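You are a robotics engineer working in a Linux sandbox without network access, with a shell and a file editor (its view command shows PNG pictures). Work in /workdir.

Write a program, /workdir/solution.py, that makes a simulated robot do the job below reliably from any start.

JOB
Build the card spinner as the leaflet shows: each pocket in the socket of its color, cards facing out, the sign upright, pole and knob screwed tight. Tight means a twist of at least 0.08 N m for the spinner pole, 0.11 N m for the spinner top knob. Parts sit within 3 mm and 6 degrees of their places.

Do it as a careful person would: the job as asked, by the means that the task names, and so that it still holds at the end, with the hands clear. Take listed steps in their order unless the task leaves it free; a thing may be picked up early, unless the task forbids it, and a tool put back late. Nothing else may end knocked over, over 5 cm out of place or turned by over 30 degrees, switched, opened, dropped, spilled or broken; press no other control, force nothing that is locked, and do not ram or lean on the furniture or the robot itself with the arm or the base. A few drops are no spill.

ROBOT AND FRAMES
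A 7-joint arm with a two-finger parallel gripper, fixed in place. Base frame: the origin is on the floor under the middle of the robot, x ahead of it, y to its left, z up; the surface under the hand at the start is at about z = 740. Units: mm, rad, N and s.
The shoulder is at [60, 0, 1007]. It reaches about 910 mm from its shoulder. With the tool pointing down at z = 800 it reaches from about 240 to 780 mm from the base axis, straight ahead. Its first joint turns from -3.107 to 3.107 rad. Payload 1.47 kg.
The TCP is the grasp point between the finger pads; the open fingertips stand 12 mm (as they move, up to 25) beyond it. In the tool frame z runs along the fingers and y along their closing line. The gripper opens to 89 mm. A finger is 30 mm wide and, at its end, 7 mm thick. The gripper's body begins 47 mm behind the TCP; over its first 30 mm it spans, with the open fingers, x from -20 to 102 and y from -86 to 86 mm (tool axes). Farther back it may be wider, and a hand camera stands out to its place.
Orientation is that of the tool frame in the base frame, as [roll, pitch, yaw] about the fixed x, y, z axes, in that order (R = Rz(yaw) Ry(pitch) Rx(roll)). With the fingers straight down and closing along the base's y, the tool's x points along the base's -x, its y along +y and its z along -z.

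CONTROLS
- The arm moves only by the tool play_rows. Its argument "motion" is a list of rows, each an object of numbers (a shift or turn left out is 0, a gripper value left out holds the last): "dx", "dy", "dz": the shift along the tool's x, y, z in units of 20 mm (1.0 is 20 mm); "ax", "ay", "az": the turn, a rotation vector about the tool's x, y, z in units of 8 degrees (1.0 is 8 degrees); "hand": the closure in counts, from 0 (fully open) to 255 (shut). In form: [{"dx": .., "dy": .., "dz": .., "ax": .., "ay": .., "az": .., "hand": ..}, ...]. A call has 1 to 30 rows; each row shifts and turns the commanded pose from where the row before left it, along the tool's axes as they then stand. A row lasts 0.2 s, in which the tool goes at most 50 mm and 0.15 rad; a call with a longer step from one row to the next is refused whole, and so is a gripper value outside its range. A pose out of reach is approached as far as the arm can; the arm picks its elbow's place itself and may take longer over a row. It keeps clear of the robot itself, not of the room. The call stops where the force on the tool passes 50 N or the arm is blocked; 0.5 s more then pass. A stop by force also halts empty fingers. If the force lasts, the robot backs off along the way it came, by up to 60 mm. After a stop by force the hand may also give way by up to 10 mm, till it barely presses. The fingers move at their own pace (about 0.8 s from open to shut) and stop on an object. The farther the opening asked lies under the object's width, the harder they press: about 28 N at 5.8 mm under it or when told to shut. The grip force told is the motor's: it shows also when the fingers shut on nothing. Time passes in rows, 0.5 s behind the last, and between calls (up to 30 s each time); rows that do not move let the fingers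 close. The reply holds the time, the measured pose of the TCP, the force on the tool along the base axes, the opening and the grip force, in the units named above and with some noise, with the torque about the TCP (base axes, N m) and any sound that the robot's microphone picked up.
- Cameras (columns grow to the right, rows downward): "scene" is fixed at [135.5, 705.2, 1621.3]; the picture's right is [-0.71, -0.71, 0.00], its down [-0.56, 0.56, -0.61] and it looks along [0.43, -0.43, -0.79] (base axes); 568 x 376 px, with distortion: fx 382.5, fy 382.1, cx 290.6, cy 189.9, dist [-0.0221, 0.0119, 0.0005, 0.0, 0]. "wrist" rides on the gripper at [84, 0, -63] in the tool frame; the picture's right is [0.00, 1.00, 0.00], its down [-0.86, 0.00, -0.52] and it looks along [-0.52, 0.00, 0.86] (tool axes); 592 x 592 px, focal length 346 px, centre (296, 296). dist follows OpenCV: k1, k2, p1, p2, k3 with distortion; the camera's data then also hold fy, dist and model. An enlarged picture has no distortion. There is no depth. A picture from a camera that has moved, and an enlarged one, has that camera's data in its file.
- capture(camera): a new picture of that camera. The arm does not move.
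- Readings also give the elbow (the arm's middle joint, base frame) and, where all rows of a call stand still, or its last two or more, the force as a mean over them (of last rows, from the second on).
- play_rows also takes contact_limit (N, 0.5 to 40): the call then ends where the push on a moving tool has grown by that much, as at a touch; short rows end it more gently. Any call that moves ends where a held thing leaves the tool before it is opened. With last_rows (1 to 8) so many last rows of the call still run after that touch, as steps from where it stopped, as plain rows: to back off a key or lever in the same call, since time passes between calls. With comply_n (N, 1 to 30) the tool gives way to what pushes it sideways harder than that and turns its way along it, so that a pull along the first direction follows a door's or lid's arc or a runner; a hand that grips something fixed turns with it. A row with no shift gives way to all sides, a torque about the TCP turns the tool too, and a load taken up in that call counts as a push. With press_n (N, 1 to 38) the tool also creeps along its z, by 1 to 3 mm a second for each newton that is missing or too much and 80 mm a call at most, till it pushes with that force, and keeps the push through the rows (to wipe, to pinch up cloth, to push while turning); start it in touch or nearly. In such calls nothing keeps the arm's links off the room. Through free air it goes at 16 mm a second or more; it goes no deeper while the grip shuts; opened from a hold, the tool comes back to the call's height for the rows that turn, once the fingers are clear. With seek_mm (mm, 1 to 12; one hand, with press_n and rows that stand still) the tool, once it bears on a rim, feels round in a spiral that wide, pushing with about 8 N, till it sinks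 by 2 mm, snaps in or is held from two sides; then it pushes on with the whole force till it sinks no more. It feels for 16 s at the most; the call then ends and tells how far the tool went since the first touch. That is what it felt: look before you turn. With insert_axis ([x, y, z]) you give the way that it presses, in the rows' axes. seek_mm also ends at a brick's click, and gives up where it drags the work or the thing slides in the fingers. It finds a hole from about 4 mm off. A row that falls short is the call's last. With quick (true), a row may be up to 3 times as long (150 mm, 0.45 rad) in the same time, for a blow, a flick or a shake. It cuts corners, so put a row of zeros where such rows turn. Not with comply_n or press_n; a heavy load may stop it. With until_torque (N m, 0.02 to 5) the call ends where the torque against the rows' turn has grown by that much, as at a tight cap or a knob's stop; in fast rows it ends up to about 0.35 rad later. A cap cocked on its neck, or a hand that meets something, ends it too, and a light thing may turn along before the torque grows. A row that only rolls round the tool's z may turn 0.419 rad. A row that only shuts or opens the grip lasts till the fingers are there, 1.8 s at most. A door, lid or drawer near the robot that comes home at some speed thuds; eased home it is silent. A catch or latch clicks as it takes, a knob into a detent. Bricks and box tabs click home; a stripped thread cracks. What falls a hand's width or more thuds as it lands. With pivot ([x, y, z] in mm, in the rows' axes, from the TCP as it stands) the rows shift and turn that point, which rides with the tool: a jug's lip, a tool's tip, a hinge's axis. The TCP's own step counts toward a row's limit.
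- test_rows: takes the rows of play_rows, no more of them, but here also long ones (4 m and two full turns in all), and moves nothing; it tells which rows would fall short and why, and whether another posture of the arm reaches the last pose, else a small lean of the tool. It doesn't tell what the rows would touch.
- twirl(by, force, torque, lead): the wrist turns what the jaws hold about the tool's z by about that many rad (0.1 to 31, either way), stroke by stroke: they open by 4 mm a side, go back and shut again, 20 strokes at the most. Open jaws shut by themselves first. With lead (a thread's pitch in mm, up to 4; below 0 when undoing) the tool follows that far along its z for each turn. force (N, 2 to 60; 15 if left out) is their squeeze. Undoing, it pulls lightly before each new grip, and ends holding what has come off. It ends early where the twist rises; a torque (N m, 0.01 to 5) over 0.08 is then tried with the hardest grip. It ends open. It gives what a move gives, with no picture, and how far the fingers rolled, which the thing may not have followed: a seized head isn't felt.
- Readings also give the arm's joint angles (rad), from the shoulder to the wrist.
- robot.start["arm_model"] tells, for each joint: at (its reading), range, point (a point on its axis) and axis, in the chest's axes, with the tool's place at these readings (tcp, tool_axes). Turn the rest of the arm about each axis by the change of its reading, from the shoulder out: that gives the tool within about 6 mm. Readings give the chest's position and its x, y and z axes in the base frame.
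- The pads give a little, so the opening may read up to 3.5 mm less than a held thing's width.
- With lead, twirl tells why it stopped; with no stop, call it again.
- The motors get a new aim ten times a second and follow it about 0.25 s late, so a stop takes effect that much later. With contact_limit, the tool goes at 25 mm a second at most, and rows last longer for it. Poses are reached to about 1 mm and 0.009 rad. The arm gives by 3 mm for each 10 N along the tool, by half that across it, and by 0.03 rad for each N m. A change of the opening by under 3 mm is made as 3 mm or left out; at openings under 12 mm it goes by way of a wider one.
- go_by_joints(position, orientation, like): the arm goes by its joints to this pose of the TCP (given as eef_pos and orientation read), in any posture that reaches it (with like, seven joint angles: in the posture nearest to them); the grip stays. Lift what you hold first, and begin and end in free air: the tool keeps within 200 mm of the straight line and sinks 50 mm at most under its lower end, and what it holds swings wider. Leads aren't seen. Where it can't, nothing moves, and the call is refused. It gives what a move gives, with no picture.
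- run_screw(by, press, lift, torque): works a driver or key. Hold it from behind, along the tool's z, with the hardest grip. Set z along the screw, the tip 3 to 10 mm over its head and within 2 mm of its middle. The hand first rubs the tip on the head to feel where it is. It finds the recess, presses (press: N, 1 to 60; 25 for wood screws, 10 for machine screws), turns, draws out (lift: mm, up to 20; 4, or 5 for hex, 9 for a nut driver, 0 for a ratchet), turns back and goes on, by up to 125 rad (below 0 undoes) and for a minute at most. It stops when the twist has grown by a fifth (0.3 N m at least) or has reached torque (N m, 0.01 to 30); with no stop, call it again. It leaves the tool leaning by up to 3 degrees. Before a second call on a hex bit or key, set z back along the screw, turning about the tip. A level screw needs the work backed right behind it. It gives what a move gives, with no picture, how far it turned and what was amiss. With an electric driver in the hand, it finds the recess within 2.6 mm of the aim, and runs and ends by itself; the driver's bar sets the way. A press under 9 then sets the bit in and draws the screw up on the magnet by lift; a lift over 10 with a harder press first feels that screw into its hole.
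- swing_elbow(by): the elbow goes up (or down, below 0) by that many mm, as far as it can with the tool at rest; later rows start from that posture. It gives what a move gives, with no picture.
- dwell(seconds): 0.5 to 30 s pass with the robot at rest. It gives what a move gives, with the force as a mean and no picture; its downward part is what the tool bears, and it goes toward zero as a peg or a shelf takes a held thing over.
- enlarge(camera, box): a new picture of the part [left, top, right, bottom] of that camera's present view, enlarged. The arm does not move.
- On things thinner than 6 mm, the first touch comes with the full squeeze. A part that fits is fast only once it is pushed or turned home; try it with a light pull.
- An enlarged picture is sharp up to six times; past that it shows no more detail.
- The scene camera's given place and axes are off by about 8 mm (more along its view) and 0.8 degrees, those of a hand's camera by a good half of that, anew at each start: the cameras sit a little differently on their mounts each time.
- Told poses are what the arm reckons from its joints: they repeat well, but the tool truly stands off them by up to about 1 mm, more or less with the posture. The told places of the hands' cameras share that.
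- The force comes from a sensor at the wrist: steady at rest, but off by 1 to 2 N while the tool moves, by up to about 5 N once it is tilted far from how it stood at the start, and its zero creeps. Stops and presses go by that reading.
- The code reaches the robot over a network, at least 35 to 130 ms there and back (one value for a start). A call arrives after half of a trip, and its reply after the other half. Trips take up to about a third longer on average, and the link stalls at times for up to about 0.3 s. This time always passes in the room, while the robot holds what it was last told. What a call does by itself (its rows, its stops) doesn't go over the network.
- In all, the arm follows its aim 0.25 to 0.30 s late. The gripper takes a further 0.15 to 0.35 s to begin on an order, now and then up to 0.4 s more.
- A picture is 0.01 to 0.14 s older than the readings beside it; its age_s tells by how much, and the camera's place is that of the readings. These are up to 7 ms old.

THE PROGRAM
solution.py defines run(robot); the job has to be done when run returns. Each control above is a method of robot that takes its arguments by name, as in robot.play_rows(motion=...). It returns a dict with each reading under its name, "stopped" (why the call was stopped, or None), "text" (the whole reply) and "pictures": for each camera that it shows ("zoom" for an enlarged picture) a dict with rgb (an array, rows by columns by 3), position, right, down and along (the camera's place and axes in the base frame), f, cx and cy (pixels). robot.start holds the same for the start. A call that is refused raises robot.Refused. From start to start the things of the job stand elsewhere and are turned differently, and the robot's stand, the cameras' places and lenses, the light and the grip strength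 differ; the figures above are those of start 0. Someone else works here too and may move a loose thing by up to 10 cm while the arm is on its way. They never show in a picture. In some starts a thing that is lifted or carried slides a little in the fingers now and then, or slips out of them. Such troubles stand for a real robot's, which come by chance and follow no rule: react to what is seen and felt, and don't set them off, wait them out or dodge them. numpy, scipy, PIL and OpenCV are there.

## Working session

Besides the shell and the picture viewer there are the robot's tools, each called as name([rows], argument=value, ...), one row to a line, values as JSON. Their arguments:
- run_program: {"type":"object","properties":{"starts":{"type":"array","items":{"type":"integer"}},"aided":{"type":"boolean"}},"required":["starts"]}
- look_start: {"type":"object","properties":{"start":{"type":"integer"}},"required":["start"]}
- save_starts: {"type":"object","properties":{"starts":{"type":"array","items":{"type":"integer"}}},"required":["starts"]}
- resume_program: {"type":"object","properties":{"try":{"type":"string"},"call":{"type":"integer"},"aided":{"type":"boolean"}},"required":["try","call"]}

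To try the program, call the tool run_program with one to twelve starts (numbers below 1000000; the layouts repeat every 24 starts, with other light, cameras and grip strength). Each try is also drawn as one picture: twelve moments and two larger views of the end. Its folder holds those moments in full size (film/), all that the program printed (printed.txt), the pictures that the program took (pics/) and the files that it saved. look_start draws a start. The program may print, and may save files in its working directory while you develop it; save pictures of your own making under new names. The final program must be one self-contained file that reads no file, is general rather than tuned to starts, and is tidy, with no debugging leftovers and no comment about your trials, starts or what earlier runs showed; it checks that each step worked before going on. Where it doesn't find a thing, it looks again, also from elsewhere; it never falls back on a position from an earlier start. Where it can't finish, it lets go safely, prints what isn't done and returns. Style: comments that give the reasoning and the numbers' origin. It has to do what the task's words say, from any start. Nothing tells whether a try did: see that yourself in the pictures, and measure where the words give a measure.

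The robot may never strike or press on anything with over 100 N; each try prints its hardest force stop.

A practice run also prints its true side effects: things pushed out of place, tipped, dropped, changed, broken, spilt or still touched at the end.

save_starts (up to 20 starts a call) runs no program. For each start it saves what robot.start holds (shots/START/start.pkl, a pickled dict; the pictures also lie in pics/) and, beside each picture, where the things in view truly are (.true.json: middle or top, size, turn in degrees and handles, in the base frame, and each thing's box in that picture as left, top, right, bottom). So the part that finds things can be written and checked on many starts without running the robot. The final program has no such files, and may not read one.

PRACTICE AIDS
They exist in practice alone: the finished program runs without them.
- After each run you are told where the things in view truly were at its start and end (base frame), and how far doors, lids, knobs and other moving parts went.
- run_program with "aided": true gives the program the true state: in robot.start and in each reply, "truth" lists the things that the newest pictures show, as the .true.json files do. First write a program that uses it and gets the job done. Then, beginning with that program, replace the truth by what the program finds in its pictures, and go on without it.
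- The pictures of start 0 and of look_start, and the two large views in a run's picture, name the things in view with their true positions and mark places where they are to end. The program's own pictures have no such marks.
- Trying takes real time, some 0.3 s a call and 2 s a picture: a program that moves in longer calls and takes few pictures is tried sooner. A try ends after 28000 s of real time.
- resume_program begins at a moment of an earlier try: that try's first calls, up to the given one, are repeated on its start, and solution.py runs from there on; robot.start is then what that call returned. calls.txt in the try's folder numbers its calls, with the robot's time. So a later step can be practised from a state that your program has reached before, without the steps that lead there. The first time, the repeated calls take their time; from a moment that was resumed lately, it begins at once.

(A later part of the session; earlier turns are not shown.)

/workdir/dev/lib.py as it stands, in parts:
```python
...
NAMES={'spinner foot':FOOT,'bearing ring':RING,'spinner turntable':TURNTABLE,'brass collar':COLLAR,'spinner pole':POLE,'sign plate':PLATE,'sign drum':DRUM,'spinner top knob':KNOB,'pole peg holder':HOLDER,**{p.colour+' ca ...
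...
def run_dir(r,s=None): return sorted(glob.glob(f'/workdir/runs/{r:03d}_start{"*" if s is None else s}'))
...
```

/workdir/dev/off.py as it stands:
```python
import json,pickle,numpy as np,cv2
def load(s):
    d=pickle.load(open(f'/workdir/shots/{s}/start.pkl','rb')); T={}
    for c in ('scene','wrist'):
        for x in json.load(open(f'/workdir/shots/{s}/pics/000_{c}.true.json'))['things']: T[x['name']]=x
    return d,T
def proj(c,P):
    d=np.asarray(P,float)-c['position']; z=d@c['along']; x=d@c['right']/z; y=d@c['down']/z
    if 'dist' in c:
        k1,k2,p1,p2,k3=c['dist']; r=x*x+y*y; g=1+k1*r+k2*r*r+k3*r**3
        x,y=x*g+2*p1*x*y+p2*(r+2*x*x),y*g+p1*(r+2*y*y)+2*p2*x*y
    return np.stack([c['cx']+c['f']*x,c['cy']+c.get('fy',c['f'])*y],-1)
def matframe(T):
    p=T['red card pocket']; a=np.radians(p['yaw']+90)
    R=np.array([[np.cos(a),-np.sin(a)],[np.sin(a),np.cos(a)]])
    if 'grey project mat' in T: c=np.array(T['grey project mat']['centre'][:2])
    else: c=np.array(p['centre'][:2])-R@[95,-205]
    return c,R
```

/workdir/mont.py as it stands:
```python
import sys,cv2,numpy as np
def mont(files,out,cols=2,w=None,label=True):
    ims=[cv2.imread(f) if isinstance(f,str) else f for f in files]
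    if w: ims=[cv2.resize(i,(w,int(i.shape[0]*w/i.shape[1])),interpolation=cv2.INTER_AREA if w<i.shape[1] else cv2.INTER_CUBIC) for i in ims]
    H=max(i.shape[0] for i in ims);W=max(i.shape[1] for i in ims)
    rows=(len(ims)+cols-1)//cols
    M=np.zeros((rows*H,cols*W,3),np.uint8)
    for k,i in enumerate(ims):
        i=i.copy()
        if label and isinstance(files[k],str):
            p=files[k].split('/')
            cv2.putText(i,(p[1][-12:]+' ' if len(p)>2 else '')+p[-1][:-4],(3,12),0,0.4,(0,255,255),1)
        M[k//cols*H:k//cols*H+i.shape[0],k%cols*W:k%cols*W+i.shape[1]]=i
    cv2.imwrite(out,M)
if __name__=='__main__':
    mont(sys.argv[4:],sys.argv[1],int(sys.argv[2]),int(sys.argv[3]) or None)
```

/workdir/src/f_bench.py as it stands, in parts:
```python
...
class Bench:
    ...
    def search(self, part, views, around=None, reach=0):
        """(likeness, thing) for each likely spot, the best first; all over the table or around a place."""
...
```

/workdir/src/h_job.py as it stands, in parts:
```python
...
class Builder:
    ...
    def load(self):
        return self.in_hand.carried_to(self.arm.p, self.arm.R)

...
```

View /workdir/runs/013_start48/film.png

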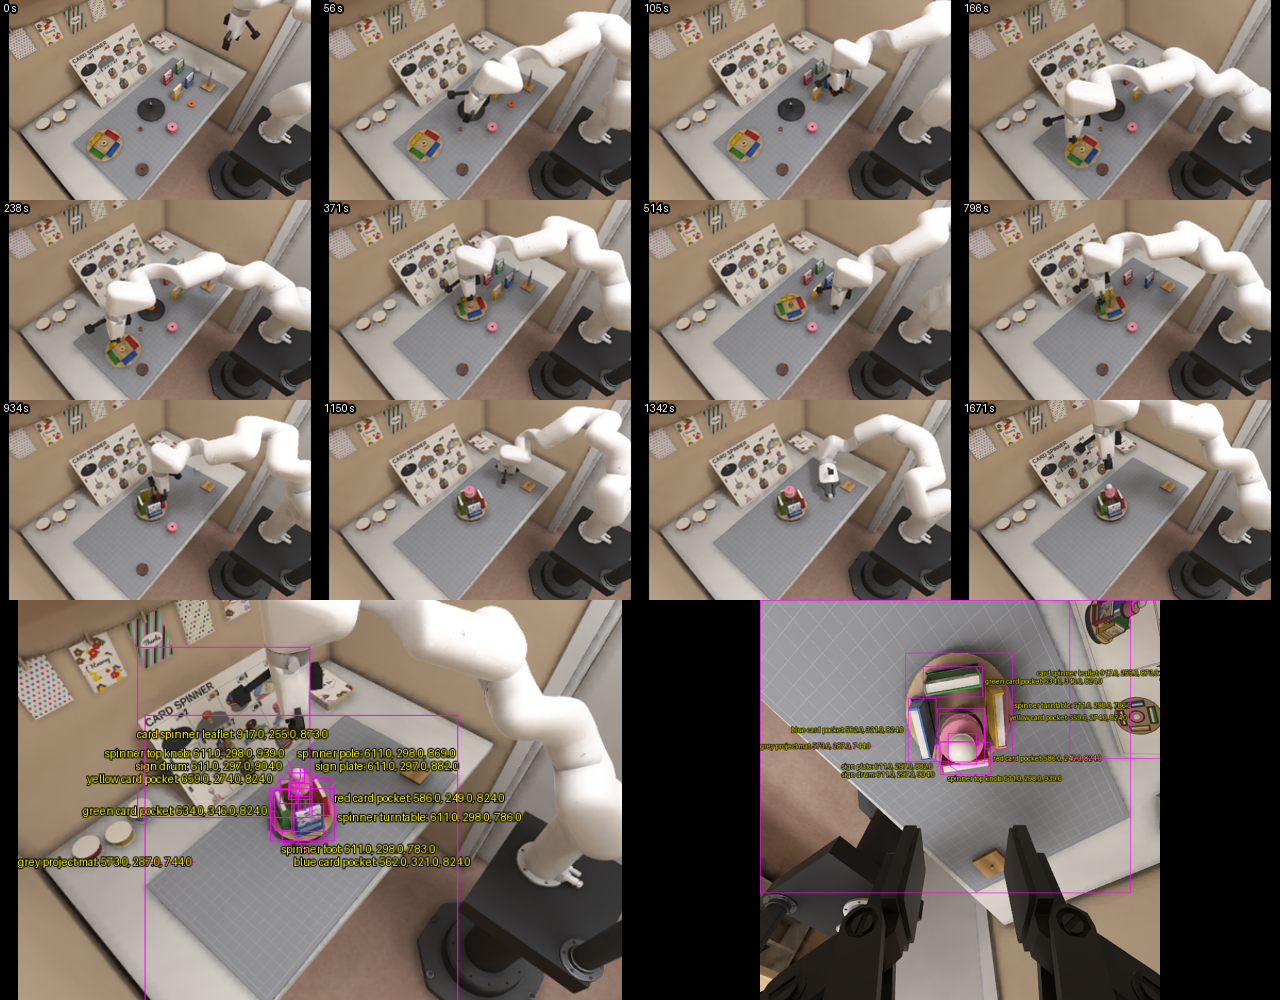

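```bash
cd /workdir && tail -n +22 runs/013_start48/out.txt | cut -c1-170
```

```text
  hold 1.24 (was 1.17) shift [0.02 0.16 0.03] turn 0.0 err [-0.3 -1.2 -1.3] tilt 0/0 o 37.1 #73 t112
  spinner True 1.19 moved [ 0.3 -0.3] err [-2.  -0.4] yaw -1.1/9.0 #73 t112
  lower left -1.2 xy [ 0.37 -0.78] F [0.5 0.4 0.7] touch #83 t125
  spinner True 1.23 moved [0.1 0. ] err [-1.9 -0.4] yaw -0.9/9.0 #88 t129
  seated True 1.38 len 305 off [ 0.27  0.26 -0.01]
  confirmed bearing ring err [-0.9 -0.4  0. ] tilt 0/0 #88 t129
== turntable #88 t129 cpu 22
  refine turntable True 1.21 err [ 0.  -1.7  0.1] tilt 0/0 yaw 9.0/9 #94 t137
  refine turntable True 1.25 err [ 0.8 -1.9 -0.4] tilt 0/0 yaw 8.7/9 #99 t142
  lower left -1.2 xy [-0.54 -0.51] F [-0.3  0.6  0.2]  #101 t146
turntable: the fingers didn't close on it
== turntable #106 t152 cpu 24
  search turntable 1 views ['1.23'] err [-0.5 -0.6  0.3] tilt 0/0 yaw 7.6/7 #112 t158
  refine turntable True 1.24 err [-0.6 -0.7  0. ] tilt 0/0 yaw 7.9/7 #112 t158
  refine turntable True 1.27 err [-0.8 -0.1 -0.4] tilt 0/0 yaw 7.3/7 #117 t164
  search brass collar 1 views ['0.81'] err [6.9 6.7 6.6] tilt 90/0 #122 t169
  refine turntable True 1.19 err [-0.5 -1.  -0.9] tilt 0/0 yaw 7.5/7 #122 t169
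  search brass collar 3 views ['1.32'] err [-2.3 -0.5 -0.3] tilt 0/0 #137 t188
  search brass collar 2 views ['1.11'] err [-1.6 -0.3 -0.2] tilt 0/0 #147 t202
  find brass collar True #147 t202
  refine turntable True 1.25 err [-0.6 -0.6 -1. ] tilt 0/0 yaw 7.2/7 #152 t211
  refine turntable True 1.22 err [-0.3 -0.8 -0.5] tilt 0/0 yaw 7.3/7 #157 t217
  lower left 0.1 xy [-0.45  0.3 ] F [-0.7  0.5 -0.3]  #167 t228
  took turntable o 25.2 held [-15.53  -0.    32.73] lean 15 q [ 0.49  1.18  0.68  0.99 -0.68  0.91 -0.02] #172 t233
      #173 play_rows [558.0, 563.5, 888.1] F [-0.3, 0.3, -0.2] o 0.0 ['heard: thud', 'stopped in row 5: the held thing left the tool; the commanded pose is now the measur
turntable: it slipped out of the fingers
== turntable #175 t237 cpu 35
  search turntable 3 views ['1.26', '0.32', '0.31'] err [-1.  -1.1  0.4] tilt 0/0 yaw -6.8/-6 #195 t261
  search turntable 2 views ['1.26'] err [-1.3 -0.9 -0.2] tilt 0/0 yaw -6.0/-6 #205 t276
  find turntable True #205 t276
  refine turntable True 1.26 err [-0.3 -0.7 -0.5] tilt 0/0 yaw -6.7/-6 #210 t285
  refine turntable True 1.20 err [-0.4 -1.  -0.8] tilt 0/0 yaw -6.6/-6 #215 t290
  lower left 0.4 xy [0.24 0.13] F [-0.4  0.   0. ]  #223 t300
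  took turntable o 25.2 held [-15.44  -0.    32.72] lean 15 q [ 0.61  1.09  0.42  1.04 -0.47  0.83  0.21] #225 t302
  hold 0.80 (was 0.68) shift [-0.79  0.38 -0.41] turn -1.3 err [ 1.2 -0.2 -0.6] tilt 1/1 yaw -16.9/-27 o 24.1 #230 t309
  spinner True 1.41 moved [ 0.2 -0.1] err [-1.7 -0.5] yaw -1.0/-27.0 #230 t309
  hold 0.87 (was 0.82) shift [-0.18  0.1  -0.58] turn 0.4 err [ 0.8 -0.3 -0.1] tilt 1/2 yaw -16.8/-27 o 24.1 #235 t313
  lower left 10.0 xy [1.27 0.14] F [ 1.9 -0.4 -1.3] touch #245 t324
  lower left -0.4 xy [ 1.17 -0.06] F [ 2.4 -0.8  0.6]  #246 t326
  spinner True 1.26 moved [ 0.8 -0.1] err [ 0.1 -0.6] yaw -28.1/-28.0 #251 t330
  seated True 1.28 len 2514 off [-0.06  0.08 -0.05]
  confirmed turntable err [ 0.1 -0.6  0.5] tilt 0/0 yaw -28.1/-28 #251 t330
== brass collar #251 t330 cpu 44
  refine brass collar True 1.21 err [-1.4  0.3 -0.2] tilt 0/0 #261 t344
  refine brass collar True 1.23 err [-0.5  0.1 -0.3] tilt 0/0 #266 t349
  lower left -0.4 xy [-0.52  0.24] F [-0.5 -0.2  0. ]  #271 t358
  took brass collar o 21.1 held [-0.21  0.   26.31] lean 0 q [ 0.59  0.89  0.14  1.29 -0.13  0.97 -0.72] #276 t362
  hold 1.08 (was 1.00) shift [-3.83  0.03  3.77] turn 0.3 err [-2.3 -3.2 -4. ] tilt 0/1 o 21.1 #281 t367
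  spinner True 1.18 moved [-0.8  1. ] err [-0.6  0.4] yaw -28.0/-28.0 #281 t367
  hold 1.23 (was 1.21) shift [ 0.03  0.07 -0.01] turn 0.0 err [-2.  -2.8 -3.4] tilt 0/1 o 21.1 #286 t371
  spinner True 1.20 moved [-0. -0.] err [-0.7  0.4] yaw -28.0/-28.0 #286 t371
  lower left 5.6 xy [-0.51 -0.91] F [-0.3 -0.6  0. ] touch #296 t381
  lower left 4.7 xy [-0.81 -0.81] F [-0.1 -0.2 -0.3] touch #297 t383
      #298 play_rows [611.2, 298.2, 821.9] F [-0.3, -0.9, 0.6] o 21.1 ['the tool went since the first touch: [-1.0, -1.3, -6.6]', 'stopped in row 3: it sank and bears aga
  lower left -3.4 xy [-1.01 -2.71] F [-0.5 -0.7  0.4]  #299 t387
  hold 1.19 (was 0.96) shift [ 0.06  0.07 -0.9 ] turn -7.5 err [-2.  -2.4 -3.9] tilt 8/6 o 21.1 #305 t391
  spinner True 1.15 moved [-0.2  0.2] err [-1.9  0.6] yaw -28.0/-28.0 #305 t391
  hold 1.16 (was 1.15) shift [-0.04  0.06 -0.04] turn -0.0 err [-2.4 -2.7 -3.4] tilt 0/2 o 21.1 #310 t396
  spinner True 1.16 moved [ 0.5 -0.4] err [-1.4  0.2] yaw -28.0/-28.0 #310 t396
  lower left 5.6 xy [-0.31 -0.23] F [-0.8 -0.6  0.2] touch #312 t400
  lower left 5.6 xy [-0.11 -0.03] F [-0.3 -0.1 -0.3] touch #313 t401
      #314 play_rows [609.8, 296.2, 821.1] F [0.0, -1.1, 0.7] o 21.1 ['the tool went since the first touch: [-1.5, -1.5, -8.4]', 'stopped in row 3: it sank and bears agai
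  lower left -3.6 xy [-1.21 -1.63] F [-0.2 -0.6  0.4]  #315 t405
  hold 1.20 (was 1.06) shift [ 2.94  0.04 -3.12] turn -0.6 err [-0.5 -0.3 -1.1] tilt 1/3 o 21.1 #321 t410
  spinner True 1.16 moved [0.1 0.4] err [-1.3  0.6] yaw -28.1/-28.0 #321 t410
  hold 1.18 (was 1.15) shift [-0.18  0.04 -0.11] turn 0.0 err [-0.2 -0.9 -0.4] tilt 0/3 o 21.1 #326 t413
  spinner True 1.20 moved [ 0.2 -0.2] err [-1.1  0.4] yaw -28.1/-28.0 #326 t413
  lower left -0.2 xy [ 0.28 -0.14] F [-0.2 -0.1  0.4] touch #336 t424
  spinner True 1.26 moved [ 0.2 -0.3] err [-0.9  0. ] yaw -28.1/-28.0 #341 t428
  seated True 1.26 len 245 off [ 0.23 -0.25 -0.  ]
  confirmed brass collar err [ 0.1 -1.  -0.2] tilt 0/0 #341 t428
== pole #341 t428 cpu 51
  refine peg holder True 1.22 err [-4.   2.2 -0.6] tilt 0/0 yaw -89.0/-89 #347 t437
  refine pole True 0.57 err [-4.   2.2 -0.6] tilt 0/0 #347 t437
  refine peg holder True 1.05 err [-4.   1.5 -0.6] tilt 0/0 yaw -88.8/-89 #352 t442
  refine pole True 0.61 err [-4.   1.5 -0.6] tilt 0/0 #352 t442
  lower left -0.2 xy [0.3  0.05] F [-0.3 -0.2 -0.1]  #360 t455
  took pole o 16.0 held [-0.34 -0.   83.09] lean 0 q [ 0.13 -0.01 -0.23  2.44  0.    0.71 -0.53] #362 t457
  hold 1.02 (was 0.85) shift [ 2.69  0.27 -1.12] turn -0.1 err [-0.3 -0.2  0. ] tilt 0/1 o 16.0 #367 t464
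  spinner True 1.21 moved [-0.8  0.9] err [-1.7  1. ] yaw -28.1/-28.0 #367 t464
  hold 1.07 (was 0.92) shift [0.1  0.35 0.08] turn -0.0 err [ 0.5 -0.4  0.3] tilt 0/1 o 16.0 #372 t469
  lower left 0.7 xy [0.04 0.17] F [-0.3 -0.4  0.2] touch #385 t481
  put down True #388 t485
  refine pole True 0.89 err [-1.7  1.1 -0.5] tilt 0/0 #394 t491
  refine pole True 0.82 err [-0.5 -0.  -0.5] tilt 0/0 #399 t496
  lower left -0.6 xy [ 0.99 -0.26] F [-0.3 -0.2  0. ]  #409 t510
  took pole o 15.6 held [ 0.09  0.   83.08] lean 0 q [ 0.4  -0.02  0.03  2.5  -0.01  0.66  0.01] #414 t515
  hold 0.96 (was 0.77) shift [ 4.97  0.31 -3.84] turn -3.1 err [3.7 1.6 3. ] tilt 3/0 o 15.6 #419 t521
  spinner True 1.21 moved [-0.  -0.2] err [-1.7  0.8] yaw -28.2/-28.0 #419 t521
  hold 0.93 (was 0.96) shift [0.1  0.18 0.04] turn -0.0 err [3.9 1.2 4. ] tilt 0/3 o 15.6 #424 t527
  lower left 4.0 xy [-0.17  0.1 ] F [-0.4 -0.3  0.3] touch #431 t533
  put down True #434 t537
  refine pole True 0.86 err [-2.1  1.3 -0.5] tilt 0/0 #440 t543
  refine pole True 0.83 err [-1.2  0.  -0.5] tilt 0/0 #445 t548
  lower left 0.8 xy [ 0.59 -0.49] F [-0.2 -0.1  0.1]  #455 t562
  took pole o 15.6 held [-0.24 -0.   83.78] lean 0 q [ 0.35 -0.02  0.08  2.5   0.01  0.67  0.  ] #460 t567
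  hold 0.87 (was 0.85) shift [-0.15 -0.03 -0.12] turn -0.0 err [-0.8 -0.6  0. ] tilt 0/0 o 15.6 #465 t572
  spinner True 1.23 moved [-0.   0.2] err [-1.8  1. ] yaw -28.2/-28.0 #465 t572
  hold 0.87 (was 0.83) shift [-0.06  0.1  -0.15] turn 0.0 err [-0.5 -0.3 -0. ] tilt 0/0 o 15.6 #470 t576
  spinner True 1.21 moved [ 0.1 -0.3] err [-1.7  0.7] yaw -28.2/-28.0 #470 t576
  lower left 3.8 xy [ 0.32 -0.89] F [ 1.3 -1.4  0.2] touch #480 t586
      #481 twirl [611.0, 297.0, 887.3] F [-0.2, -0.2, -0.1] o 24.5 ['fingers rolled: 18.675', 'strokes: 7']
      #482 twirl [610.3, 296.5, 886.8] F [-0.3, 0.0, 0.0] o 24.5 ['fingers rolled: 0.297', 'strokes: 2', 'stopped: the twist at the wrist rose to the torque asked for']
  spinner True 1.20 moved [-0.3  0.1] err [-1.   0.8] yaw -28.2/-28.0 #487 t674
  seated True 0.95 len 382 off [ 0.58 -1.26  0.  ]
  confirmed pole err [-1.   0.8 -0.5] tilt 0/0 #487 t674
== yellow pocket #487 t674 cpu 64
  refine yellow pocket True 1.29 err [-2.4  0.7 -0.2] tilt 0/0 yaw -88.9/-89 #494 t686
  refine yellow pocket True 1.30 err [-2.2  0.6  0.1] tilt 0/0 yaw -89.0/-89 #499 t690
  lower left 0.0 xy [ 0.11 -0.68] F [-0.5  0.   0.1]  #509 t701
  took yellow pocket o 68.0 held [ 6.67 -0.   73.91] lean -5 q [-0.08  0.33  0.36  2.11 -0.23  0.65 -2.71] #514 t706
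  hold 1.12 (was 0.99) shift [-1.22  0.66  1.18] turn 0.4 err [-0.7 -0.3 -0.8] tilt 0/1 yaw 62.0/62 o 68.0 #520 t720
  spinner True 1.33 moved [ 0.2 -0.2] err [-0.8  0.6] yaw -28.0/-28.0 #520 t720
  hold 1.21 (was 1.11) shift [-0.11  0.32 -0.26] turn -0.0 err [-1.  -0.6 -1.2] tilt 0/1 yaw 62.2/63 o 68.0 #525 t724
  spinner True 1.24 moved [ 0.  -0.1] err [-0.7  0.5] yaw -28.0/-28.0 #525 t724
  lower left -1.2 xy [ 0.72 -0.16] F [-1.  -0.3  2.7]  #535 t734
  spinner True 0.99 moved [ 0.1 -0.2] err [-0.6  0.3] yaw -27.3/-28.0 #540 t739
  seated True 1.22 len 1315 off [ 1.19 -1.12 -0.02]
  confirmed yellow pocket err [-1.2 -0.7 -0.2] tilt 0/1 yaw 62.7/62 #540 t739
== green pocket #540 t739 cpu 68
  refine green pocket True 1.37 err [-2.2  1.5 -0.3] tilt 0/0 yaw -88.9/-89 #546 t750
  refine green pocket True 1.35 err [-2.2  1.5 -0.3] tilt 0/0 yaw -89.0/-89 #551 t755
  lower left 0.2 xy [-0.2   0.08] F [-0.4  0.1  0. ]  #556 t762
  took green pocket o 68.0 held [ 1.93 -0.   74.3 ] lean -0 q [ 0.31  0.7  -0.46  1.55  0.36  0.97  2.87] #558 t764
  hold 1.18 (was 1.06) shift [-0.39  0.36 -0.05] turn -0.4 err [-0.3  0.   0.3] tilt 0/0 yaw 153.1/153 o 68.0 #564 t780
  spinner True 1.16 moved [-0.4  0.4] err [-1.   0.8] yaw -27.8/-28.0 #564 t780
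  hold 1.22 (was 1.11) shift [-0.11  0.52  0.03] turn 0.1 err [ 0.7 -0.2 -0.5] tilt 0/1 yaw 152.7/153 o 68.0 #569 t784
  spinner True 1.08 moved [ 0.6 -0.1] err [-0.4  0.7] yaw -27.4/-28.0 #569 t784
  lower left -0.8 xy [-0.27 -0.8 ] F [-0.7 -0.6  2.9]  #579 t794
  spinner True 1.07 moved [ 1.1 -0.4] err [0.7 0.3] yaw -26.5/-26.0 #584 t798
  seated True 1.17 len 1267 off [ 0.55  0.1  -0.01]
  confirmed green pocket err [0.  0.1 0.8] tilt 0/1 yaw 153.5/153 #584 t798
== blue pocket #584 t798 cpu 70
  refine blue pocket True 1.39 err [-1.5  1.1 -0.2] tilt 0/0 yaw -88.9/-89 #590 t808
  refine blue pocket True 1.37 err [-1.5  1.   0.1] tilt 0/0 yaw -89.0/-89 #595 t812
  lower left 0.3 xy [ 0.33 -0.17] F [-0.4 -0.1 -0.1]  #605 t823
  took blue pocket o 68.0 held [ 2.02  0.   74.44] lean -0 q [-0.56  0.38  0.63  2.08 -0.32  0.77 -2.89] #607 t826
  hold 1.16 (was 1.05) shift [-0.47  0.41  0.38] turn 0.3 err [-0.2 -0.3 -0.3] tilt 0/0 yaw -116.3/-116 o 68.0 #612 t833
  spinner True 1.14 moved [-2.4  0. ] err [-1.7  0.3] yaw -26.4/-26.0 #612 t833
  hold 1.19 (was 1.13) shift [-0.03  0.25  0.1 ] turn 0.1 err [-0.3  0.3 -0.7] tilt 0/1 yaw -116.4/-116 o 68.0 #617 t837
  spinner True 1.04 moved [0.6 0.3] err [-1.2  0.6] yaw -26.1/-26.0 #617 t837
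  lower left -0.6 xy [ 0.3  -0.41] F [0.1 0.1 0.6] touch #627 t848
  spinner True 1.13 moved [-0.8  0.1] err [-2.   0.7] yaw -26.3/-26.0 #632 t852
  seated True 1.27 len 1274 off [ 0.57 -0.22  0.08]
  confirmed blue pocket err [-1.9  0.8 -0.2] tilt 0/0 yaw -116.3/-116 #632 t852
== red pocket #632 t852 cpu 72
  refine red pocket True 1.34 err [-1.9  1.3 -0.3] tilt 0/0 yaw -88.9/-89 #642 t871
  refine red pocket True 1.35 err [-1.9  1.1 -0.3] tilt 0/0 yaw -88.9/-89 #647 t875
  lower left -0.0 xy [-0.38 -0.05] F [-0.3  0.   0. ]  #657 t886
  took red pocket o 68.0 held [ 1.58  0.   74.22] lean 0 q [ 0.02  0.66  0.14  1.55 -0.11  0.94 -2.96] #659 t889
  hold 1.26 (was 0.70) shift [-2.12  0.22  5.58] turn 0.6 err [ 0.1  0.9 -2.3] tilt 1/1 yaw -26.3/-26 o 68.0 #665 t905
  spinner True 1.16 moved [ 0.  -0.5] err [-2.   0.2] yaw -26.3/-26.0 #665 t905
  hold 1.26 (was 0.71) shift [0.24 0.01 5.32] turn -0.3 err [-0.5  1.3 -2. ] tilt 0/1 yaw -26.3/-26 o 68.0 #670 t909
  spinner True 1.18 moved [-0.  -0.3] err [-2.  -0.1] yaw -26.3/-26.0 #670 t909
  lower left -2.3 xy [0.56 1.01] F [0.1 0.4 0.3]  #680 t919
  hold 1.27 (was 1.23) shift [-0.24  0.04 -0.2 ] turn -0.1 err [ 0.1  1.6 -2.4] tilt 0/1 yaw -26.4/-26 o 68.0 #686 t924
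  spinner True 1.22 moved [-0.1  0.1] err [-2.1  0. ] yaw -26.1/-26.0 #686 t924
  hold 1.27 (was 1.25) shift [ 0.02 -0.01 -0.17] turn 0.0 err [-0.4  1.1 -2. ] tilt 0/1 yaw -26.5/-26 o 68.0 #691 t928
  spinner True 1.19 moved [ 0.1 -0.3] err [-2.  -0.3] yaw -26.1/-26.0 #691 t928
  lower left 5.2 xy [0.11 0.7 ] F [ 1.5  1.3 -0.8] touch #696 t934
  lower left -1.5 xy [0.21 0.7 ] F [2.1 2.  0.5]  #697 t935
  spinner True 1.11 moved [-0.  -0.3] err [-2.1 -0.6] yaw -26.8/-26.0 #702 t939
  seated True 1.30 len 1268 off [-0.09  0.25  0.03]
  confirmed red pocket err [-1.6 -1.3 -0.2] tilt 0/0 yaw -26.8/-26 #702 t939
== sign plate #702 t939 cpu 75
  refine sign plate True 0.89 err [-1.6 -0.7  0.6] tilt 0/0 #712 t957
  refine sign plate True 0.92 err [-0.1 -1.4  0.3] tilt 0/0 #717 t962
  lower left -0.6 xy [-0.25  0.53] F [-0.3  0.1 -0.2]  #720 t966
  took sign plate o 54.4 held [ 0.1   0.   24.95] lean 0 q [ 0.9   0.91  0.14  1.26 -0.13  0.98  0.59] #723 t970
  hold 1.22 (was 1.12) shift [-0.06  0.24  0.08] turn 0.1 err [-0.8 -0.5 -0.7] tilt 0/0 o 54.4 #728 t977
  spinner True 1.10 moved [0.1 0.7] err [-1.9  0. ] yaw -26.6/-26.0 #728 t977
  hold 1.26 (was 1.17) shift [0.2  0.22 0.3 ] turn 0.1 err [-0.  -0.4 -0.4] tilt 0/0 o 54.4 #733 t980
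  spinner True 1.08 moved [0.1 0.2] err [-1.8  0.2] yaw -26.6/-26.0 #733 t980
  lower left 35.6 xy [ 1.27 -0.56] F [ 2.2  0.2 -1.7] touch #737 t986
  lower left -0.1 xy [ 1.27 -0.66] F [ 3.2 -0.1  1.5]  #738 t989
  spinner True 1.05 moved [ 0.5 -0.2] err [-1.4  0. ] yaw -26.5/-26.0 #743 t994
  seated True 1.19 len 418 off [ 0.56 -0.21 -0.02]
  confirmed sign plate err [-1.4  0.   0.5] tilt 0/0 #743 t994
== sign drum #743 t994 cpu 79
  refine sign drum True 1.33 err [-1.5 -0.2  0. ] tilt 0/0 #749 t1002
  refine sign drum True 1.21 err [-0.6 -1.2 -0.2] tilt 0/0 #754 t1008
  lower left -0.7 xy [-0.17 -0.34] F [-0.4  0.1 -0.1]  #759 t1016
  took sign drum o 44.5 held [ 0.34 -0.   31.55] lean 0 q [ 0.52  0.4   0.17  2.12 -0.1   0.63  0.07] #764 t1022
  hold 0.94 (was 0.92) shift [-0.04  0.11  0.07] turn 0.0 err [-0.2  0.2 -0.2] tilt 0/0 o 44.5 #769 t1027
  spinner True 1.05 moved [-0.7  0.2] err [-2.   0.2] yaw -26.5/-26.0 #769 t1027
  hold 1.00 (was 0.83) shift [-0.52  0.18 -0.15] turn -0.0 err [-0.3 -0.6 -0.5] tilt 0/0 o 44.5 #774 t1031
  spinner True 1.04 moved [0. 0.] err [-2.   0.2] yaw -26.5/-26.0 #774 t1031
  lower left 30.6 xy [ 1.26 -0.5 ] F [ 1.   0.6 -1.1] touch #782 t1040
  lower left 5.9 xy [ 1.46 -0.5 ] F [-0.3 -0.2  0.7] touch #783 t1043
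      #784 play_rows [611.1, 297.8, 923.7] F [-1.3, -0.6, 0.3] o 44.5 ['the tool went since the first touch: [1.0, 0.9, -0.1]', 'stopped in row 3: it sank and bears again
  lower left 6.1 xy [2.26 0.3 ] F [-1.2 -0.5  0.5] touch #785 t1050
  hold 1.13 (was 0.38) shift [-0.66  0.11  6.94] turn 0.1 err [-0.  -1.2 -0.6] tilt 0/0 o 44.5 #791 t1055
  spinner True 1.02 moved [-0.6  0.5] err [-2.6  0.7] yaw 63.5/-26.0 #791 t1055
  hold 1.12 (was 1.13) shift [ 0.09  0.17 -0.09] turn -0.1 err [-0.7 -0.9 -1.4] tilt 0/0 o 44.5 #796 t1060
  spinner True 1.07 moved [ 0.5 -0.4] err [-2.1  0.3] yaw 63.4/-26.0 #796 t1060
  lower left 7.3 xy [ 1.11 -0.78] F [ 3.4 -0.6 -1.8] touch #799 t1066
  lower left -0.6 xy [ 1.41 -0.78] F [ 2.2 -2.1  1. ]  #800 t1068
  spinner True 1.04 moved [ 0.4 -0.2] err [-1.7  0.1] yaw 63.5/-26.0 #805 t1072
  seated True 1.28 len 452 off [ 0.97 -0.05 -0.02]
  confirmed sign drum err [-1.7 -0.9  0. ] tilt 0/0 #805 t1072
== top knob #805 t1072 cpu 89
  search top knob 1 views ['0.96'] err [-0.8  0.9  0.1] tilt 90/90 #810 t1079
  refine top knob True 1.05 err [-0.4  0.7  0.1] tilt 90/90 #816 t1087
  refine top knob True 0.95 err [-0.2 -0.4 -0. ] tilt 90/90 #821 t1092
  lower left -0.6 xy [ 0.05 -0.19] F [-0.5  0.2  0.1]  #830 t1102
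  took top knob o 27.9 held [22.94  0.   22.44] lean 0 q [-0.06  0.49 -0.14  1.95  0.1   0.71  0.06] #832 t1105
  put down False #832 t1105
  hold 0.73 (was 0.48) shift [-1.61  0.34  0.58] turn 0.5 err [-2.   1.  -1.8] tilt 91/90 o 27.5 #837 t1111
  lower left -2.2 xy [0.53 0.24] F [-0.7  0.   0.4] touch #850 t1123
  put down True #853 t1126
  refine top knob True 1.31 err [-1.5  0.3  0. ] tilt 90/90 #860 t1138
  refine top knob True 1.22 err [-0.9  0.2  0. ] tilt 90/90 #865 t1143
  lower left -0.4 xy [-0.03  0.18] F [-0.5 -0.3  0.5]  #870 t1150
  took top knob o 27.2 held [-23.04   0.    30.18] lean -25 q [-0.05  0.51  0.08  1.99 -0.81  0.63 -1.31] #872 t1152
  hold 0.92 (was 0.61) shift [-8.68  0.11  7.4 ] turn -5.7 err [-2.   2.1 -3.4] tilt 6/2 o 26.9 #877 t1160
  put down False #877 t1160
  hold 0.68 (was 0.54) shift [ 5.25  0.08 -3.84] turn 29.9 err [ 0.1 -0.2 -2. ] tilt 60/86 o 26.9 #883 t1172
  put down False #883 t1172
top knob: there is no place to put it down
  hold 0.79 (was 0.71) shift [0.35 0.06 0.13] turn -0.0 err [-1.5 -3.2 -0.1] tilt 0/25 o 26.9 #888 t1180
  lower left 1.4 xy [ 0.6  -0.13] F [-0.8 -0.3  0.8] touch #901 t1191
  put down True #904 t1194
== top knob #905 t1196 cpu 96
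  search top knob 1 views ['0.71', '0.63', '0.57'] err [1.1 0.9 1.5] tilt 0/135 #915 t1211
  search top knob 3 views ['1.12', '0.80'] err [-2.6 -0.1 -0.5] tilt 137/135 #930 t1228
  search top knob 2 views ['1.01'] err [-1.3  1.3 -0. ] tilt 136/135 #940 t1248
  find top knob True #940 t1248
  refine top knob True 1.10 err [-1.   1.9 -0. ] tilt 136/135 #945 t1260
  refine top knob True 1.04 err [-1.1  1.3 -0.1] tilt 136/135 #950 t1266
  lower left -0.7 xy [-0.3  -0.49] F [-0.3  0.5  0. ]  #960 t1278
  took top knob o 27.9 held [-17.65   0.    10.14] lean -16 q [-0.06  0.64 -0.17  1.7   0.47  0.92  1.05] #964 t1282
  put down False #964 t1282
  hold 0.85 (was 0.57) shift [-0.42  0.42  1.17] turn 3.6 err [-0.  -1.5 -1.3] tilt 87/90 o 27.9 #969 t1290
  lower left -1.2 xy [-0.99 -0.06] F [-0.8  0.4  1. ] touch #982 t1302
  put down True #985 t1305
  refine top knob True 1.19 err [-1.8  0.6  0.1] tilt 90/90 #991 t1311
  refine top knob True 1.07 err [-1.5  0.2 -0.1] tilt 90/90 #996 t1315
  lower left -0.0 xy [-0.25  0.42] F [ 0.   0.1 -0.2]  #1006 t1326
  took top knob o 27.5 held [-23.24   0.    29.44] lean -25 q [-0.16  1.02  0.12  1.01 -0.09  1.55  0.04] #1009 t1330
  hold 0.96 (was 0.68) shift [-1.14  0.12  2.66] turn -4.1 err [-1.3  1.4 -0.8] tilt 4/0 o 27.2 #1015 t1342
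  put down False #1015 t1342
  hold 0.58 (was 0.57) shift [-0.14  0.05 -0.06] turn -0.0 err [-3.8  0.3 -2. ] tilt 90/86 o 27.2 #1021 t1353
  lower left -2.0 xy [0.06 1.1 ] F [-0.2  0.2  0.2] touch #1034 t1365
  put down True #1037 t1368
  refine top knob True 1.18 err [-2.2  1.6  0. ] tilt 90/90 #1043 t1374
  refine top knob True 0.99 err [-1.8  0.8 -0.1] tilt 90/90 #1048 t1378
  lower left 0.4 xy [-0.34  0.01] F [-0.2  0.1 -0.3]  #1057 t1388
  took top knob o 27.5 held [-22.55   0.    29.59] lean -25 q [-0.14  1.05  0.1   0.95 -0.07  1.58  0.04] #1059 t1391
  hold 0.93 (was 0.70) shift [-11.17  -0.03  15.43] turn 6.0 err [ -7.3   7.3 -15.3] tilt 6/1 o 27.5 #1065 t1403
  lower left -4.0 xy [-0.75  0.22] F [-0.5  0.5 -0.9]  #1078 t1415
  put down True #1081 t1418
  refine top knob True 0.70 err [-4.2  4.5  0.5] tilt 0/0 #1091 t1434
  search top knob 1 views ['1.16', '0.81', '0.78'] err [-0.8 -0.7  0.5] tilt 0/0 #1096 t1438
  refine top knob True 1.15 err [-0.8 -0.7  0.5] tilt 0/0 #1096 t1438
  refine top knob True 1.19 err [-0.9 -0.7  0.6] tilt 0/0 #1101 t1444
  lower left 0.3 xy [-0.67 -0.56] F [0.1 0.  0.2]  #1111 t1455
  took top knob o 27.2 held [-0.63 -0.   39.21] lean -0 q [-0.07  0.24  0.33  2.34 -0.14  0.58  0.1 ] #1116 t1460
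  hold 0.73 (was 0.50) shift [ 1.82  0.11 -0.69] turn -1.4 err [ 0.3 -0.6 -0.2] tilt 1/0 o 27.2 #1121 t1466
  spinner True 1.04 moved [-0.9  0.3] err [-2.6  0.4] yaw -26.5/-26.0 #1121 t1466
  hold 0.73 (was 0.70) shift [-0.05  0.1  -0.05] turn -0.0 err [ 0.5 -0.9  0.6] tilt 0/1 o 27.2 #1126 t1471
  spinner True 1.08 moved [ 0.5 -0.4] err [-2.1  0.1] yaw -26.4/-26.0 #1126 t1471
  lower left 10.4 xy [ 0.9  -0.59] F [ 2.2 -1.2 -0.6] touch #1136 t1481
      #1137 play_rows [610.2, 298.2, 967.7] F [-5.1, -9.9, 10.3] o 26.9 ['the tool went since the first touch: [1.8, 1.8, -0.7]']
  lower left 8.8 xy [2.3  0.31] F [-2.2 -3.4  1.6] touch #1138 t1499
      #1139 twirl [610.8, 297.4, 963.3] F [-0.1, 0.0, 0.1] o 40.8 ['fingers rolled: 18.151', 'strokes: 7']
      #1140 twirl [609.7, 296.9, 958.7] F [0.1, -0.1, 0.1] o 40.8 ['fingers rolled: 15.882', 'strokes: 6']
      #1141 twirl [610.2, 297.3, 958.2] F [0.1, 0.1, 0.0] o 40.5 ['fingers rolled: 3.718', 'strokes: 4', 'stopped: the twist at the wrist rose to the torque asked for']
  spinner True 0.88 moved [-0.4  1.4] err [-2.5  0.4] yaw 63.5/-26.0 #1146 t1667
  seated True 1.12 len 264 off [ 2.44 -1.23 -0.  ]
  confirmed top knob err [-2.5  0.4 -0.5] tilt 0/0 #1146 t1667
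The spinner is built.
```

```bash
cd /workdir && cat > dev/slides.py <<'EOF'
from lib import *
for d in sum([run_dir(int(r)) for r in sys.argv[1].split(',')],[]):
    L=pickle.load(open(d+'/log.pkl','rb')); last=None; n=0; secs=0
    for i,(name,kw,e) in enumerate(L):
        if 'eef_pos' not in e: continue
        p=np.array(e['eef_pos']); R=Rotation.from_euler('xyz',e['orientation']).as_matrix()
        t=e.get('truth',[]); t=t['things'] if isinstance(t,dict) else t
        if 'left the tool' in e['text']: print(d[-7:],i,'SLIP',last and last[0],'z',p[2],'t',e['time'],'held since',since,re.search('in row \d+',e['text'])[0] if (re:=__import__('re')) else '',len(kw['motion']))
        c=[x for x in t if x['name'] in NAMES and abs(NAMES[x['name']].width-1-e['opening'])<4 and e['finger_force']>10 and np.linalg.norm(x['centre']-p)<(75 if 'pocket' in x['name'] or 'pole' in x['name'] else 45)]
        if not c: last=None; continue
        x=min(c,key=lambda x:np.linalg.norm(x['centre']-p)); loc=(x['centre']-p)@R
        if last and last[0]==x['name']:
            dl=loc-last[1]
            if np.linalg.norm(dl)>2.2: print(d[-7:],i,x['name'],'tool',dl.round(1),'world',(R@dl).round(1),'tilt',last[2],'->',x['tilt'],'moved',(p-last[3]).round(),'dt %.1f'%(e['time']-since),list(kw)[1:])
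        else: since=e['time']
        last=(x['name'],loc,x['tilt'],p)
EOF
python3 dev/slides.py 12,13
```

```text
start48 108 spinner turntable tool [-0.9  2.2  0.6] world [ 2.  1. -1.] tilt 0 -> 1 moved [  12. -361.   20.] dt 6.3 []
start48 128 spinner turntable tool [-1.7  0.9 -1.6] world [ 2.1 -1.3  0.4] tilt 4 -> 2 moved [-1.  2. -9.] dt 26.0 ['contact_limit']
start69 53 spinner foot tool [ 6.7 -0.7 -0.2] world [6.3 2.3 0.8] tilt 0 -> 0 moved [-37. -13.  -1.] dt 3.9 []
start69 83 bearing ring tool [ 2.3 -0.3 -0. ] world [ 2.3 -0.3  0. ] tilt 0 -> 0 moved [269. -68.  19.] dt 5.8 []
start69 136 SLIP spinner turntable z 862.6 t 200.5 held since 197.6 in row 4 5
start48 173 SLIP spinner turntable z 888.1 t 234.6 held since 231.6 in row 5 5
start48 516 yellow card pocket tool [ 2.2  0.  -0.7] world [2.2 0.7 0.5] tilt 0 -> 1 moved [ 77. 107.  -0.] dt 10.5 []
start48 662 red card pocket tool [-1.  -0.2  3.6] world [ 0.6  0.8 -3.6] tilt 1 -> 1 moved [-40.  78.   3.] dt 15.7 []
start48 667 red card pocket tool [ 0.  -0.7  5. ] world [ 0.6 -0.3 -5. ] tilt 1 -> 1 moved [ -1.  -3. -57.] dt 19.6 []
start48 775 sign drum tool [-0.   0.   7.2] world [-0.   0.  -7.2] tilt 0 -> 0 moved [  1.   1. -26.] dt 12.4 []
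start48 874 spinner top knob tool [-1.2 -1.5  1.7] world [-1.8 -0.4 -1.8] tilt 90 -> 0 moved [-124.  150.    0.] dt 7.0 []
start48 875 spinner top knob tool [-4.   0.2  0.9] world [ 0.8 -0.5 -4. ] tilt 0 -> 2 moved [ -1.   0. -78.] dt 8.4 []
start48 879 spinner top knob tool [ 2.2  0.2 -1. ] world [ 2.4 -0.1  0.4] tilt 2 -> 81 moved [ 150. -158.   -2.] dt 18.0 []
start48 1011 spinner top knob tool [-2.4 -0.9  1.9] world [-0.9 -0.2 -3. ] tilt 90 -> 5 moved [-136.  159.    1.] dt 9.7 []
start48 1017 spinner top knob tool [ 1.8  0.7 -1.9] world [ 2.3 -0.6  1.3] tilt 1 -> 82 moved [ 142. -158.   -0.] dt 21.7 []
start48 1061 spinner top knob tool [-1.7  0.1  1.8] world [-0.3  0.5 -2.4] tilt 90 -> 7 moved [-140.  153.    1.] dt 9.4 []
start50 306 SLIP green card pocket z 928.0 t 499.5 held since 496.4 in row 5 5
start50 407 blue card pocket tool [-0.5  0.3  5.7] world [-0.5 -0.3 -5.7] tilt 0 -> 0 moved [-127.  162.    5.] dt 8.8 []
start50 458 red card pocket tool [1.3 0.5 5.1] world [ 0.1 -0.5 -5.3] tilt 1 -> 0 moved [-149.   72.    2.] dt 9.6 []
start54 829 spinner top knob tool [-2.7  0.4  1.8] world [-0.3 -0.5 -3.3] tilt 0 -> 1 moved [  -1.    0. -124.] dt 10.2 []
start54 833 spinner top knob tool [-3.5 -0.   2.3] world [-4.   0.7 -1. ] tilt 0 -> 88 moved [ 217. -424.   -2.] dt 18.5 []
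start69 55 spinner foot tool [ 6.  -0.3 -0.4] world [5.7 1.6 0.9] tilt 0 -> 0 moved [-37. -16.  -1.] dt 3.9 []
start69 940 yellow card pocket tool [-0.9 -0.  24.3] world [ -1.   -0.2 -24.3] tilt 0 -> 1 moved [ 0.  0. 39.] dt 3.0 []
start69 1473 yellow card pocket tool [-1.3  1.8  0.3] world [-1.5 -1.  -1.3] tilt 96 -> 7 moved [-35. -11.  72.] dt 7.8 []
start69 1525 SLIP yellow card pocket z 861.5 t 1872.2 held since 1864.0 in row 25 25
start69 1635 SLIP None z 792.6 t 2008.9 held since 2005.6 in row 1 25/workdir/dev/slides.py:8: SyntaxWarning: invalid escape sequence '\d'
  if 'left the tool' in e['text']: print(d[-7:],i,'SLIP',last and last[0],'z',p[2],'t',e['time'],'held since',since,re.search('in row \d+',e['text'])[0] if (re:=__import__('re')) else '',len(kw['motion']))
```

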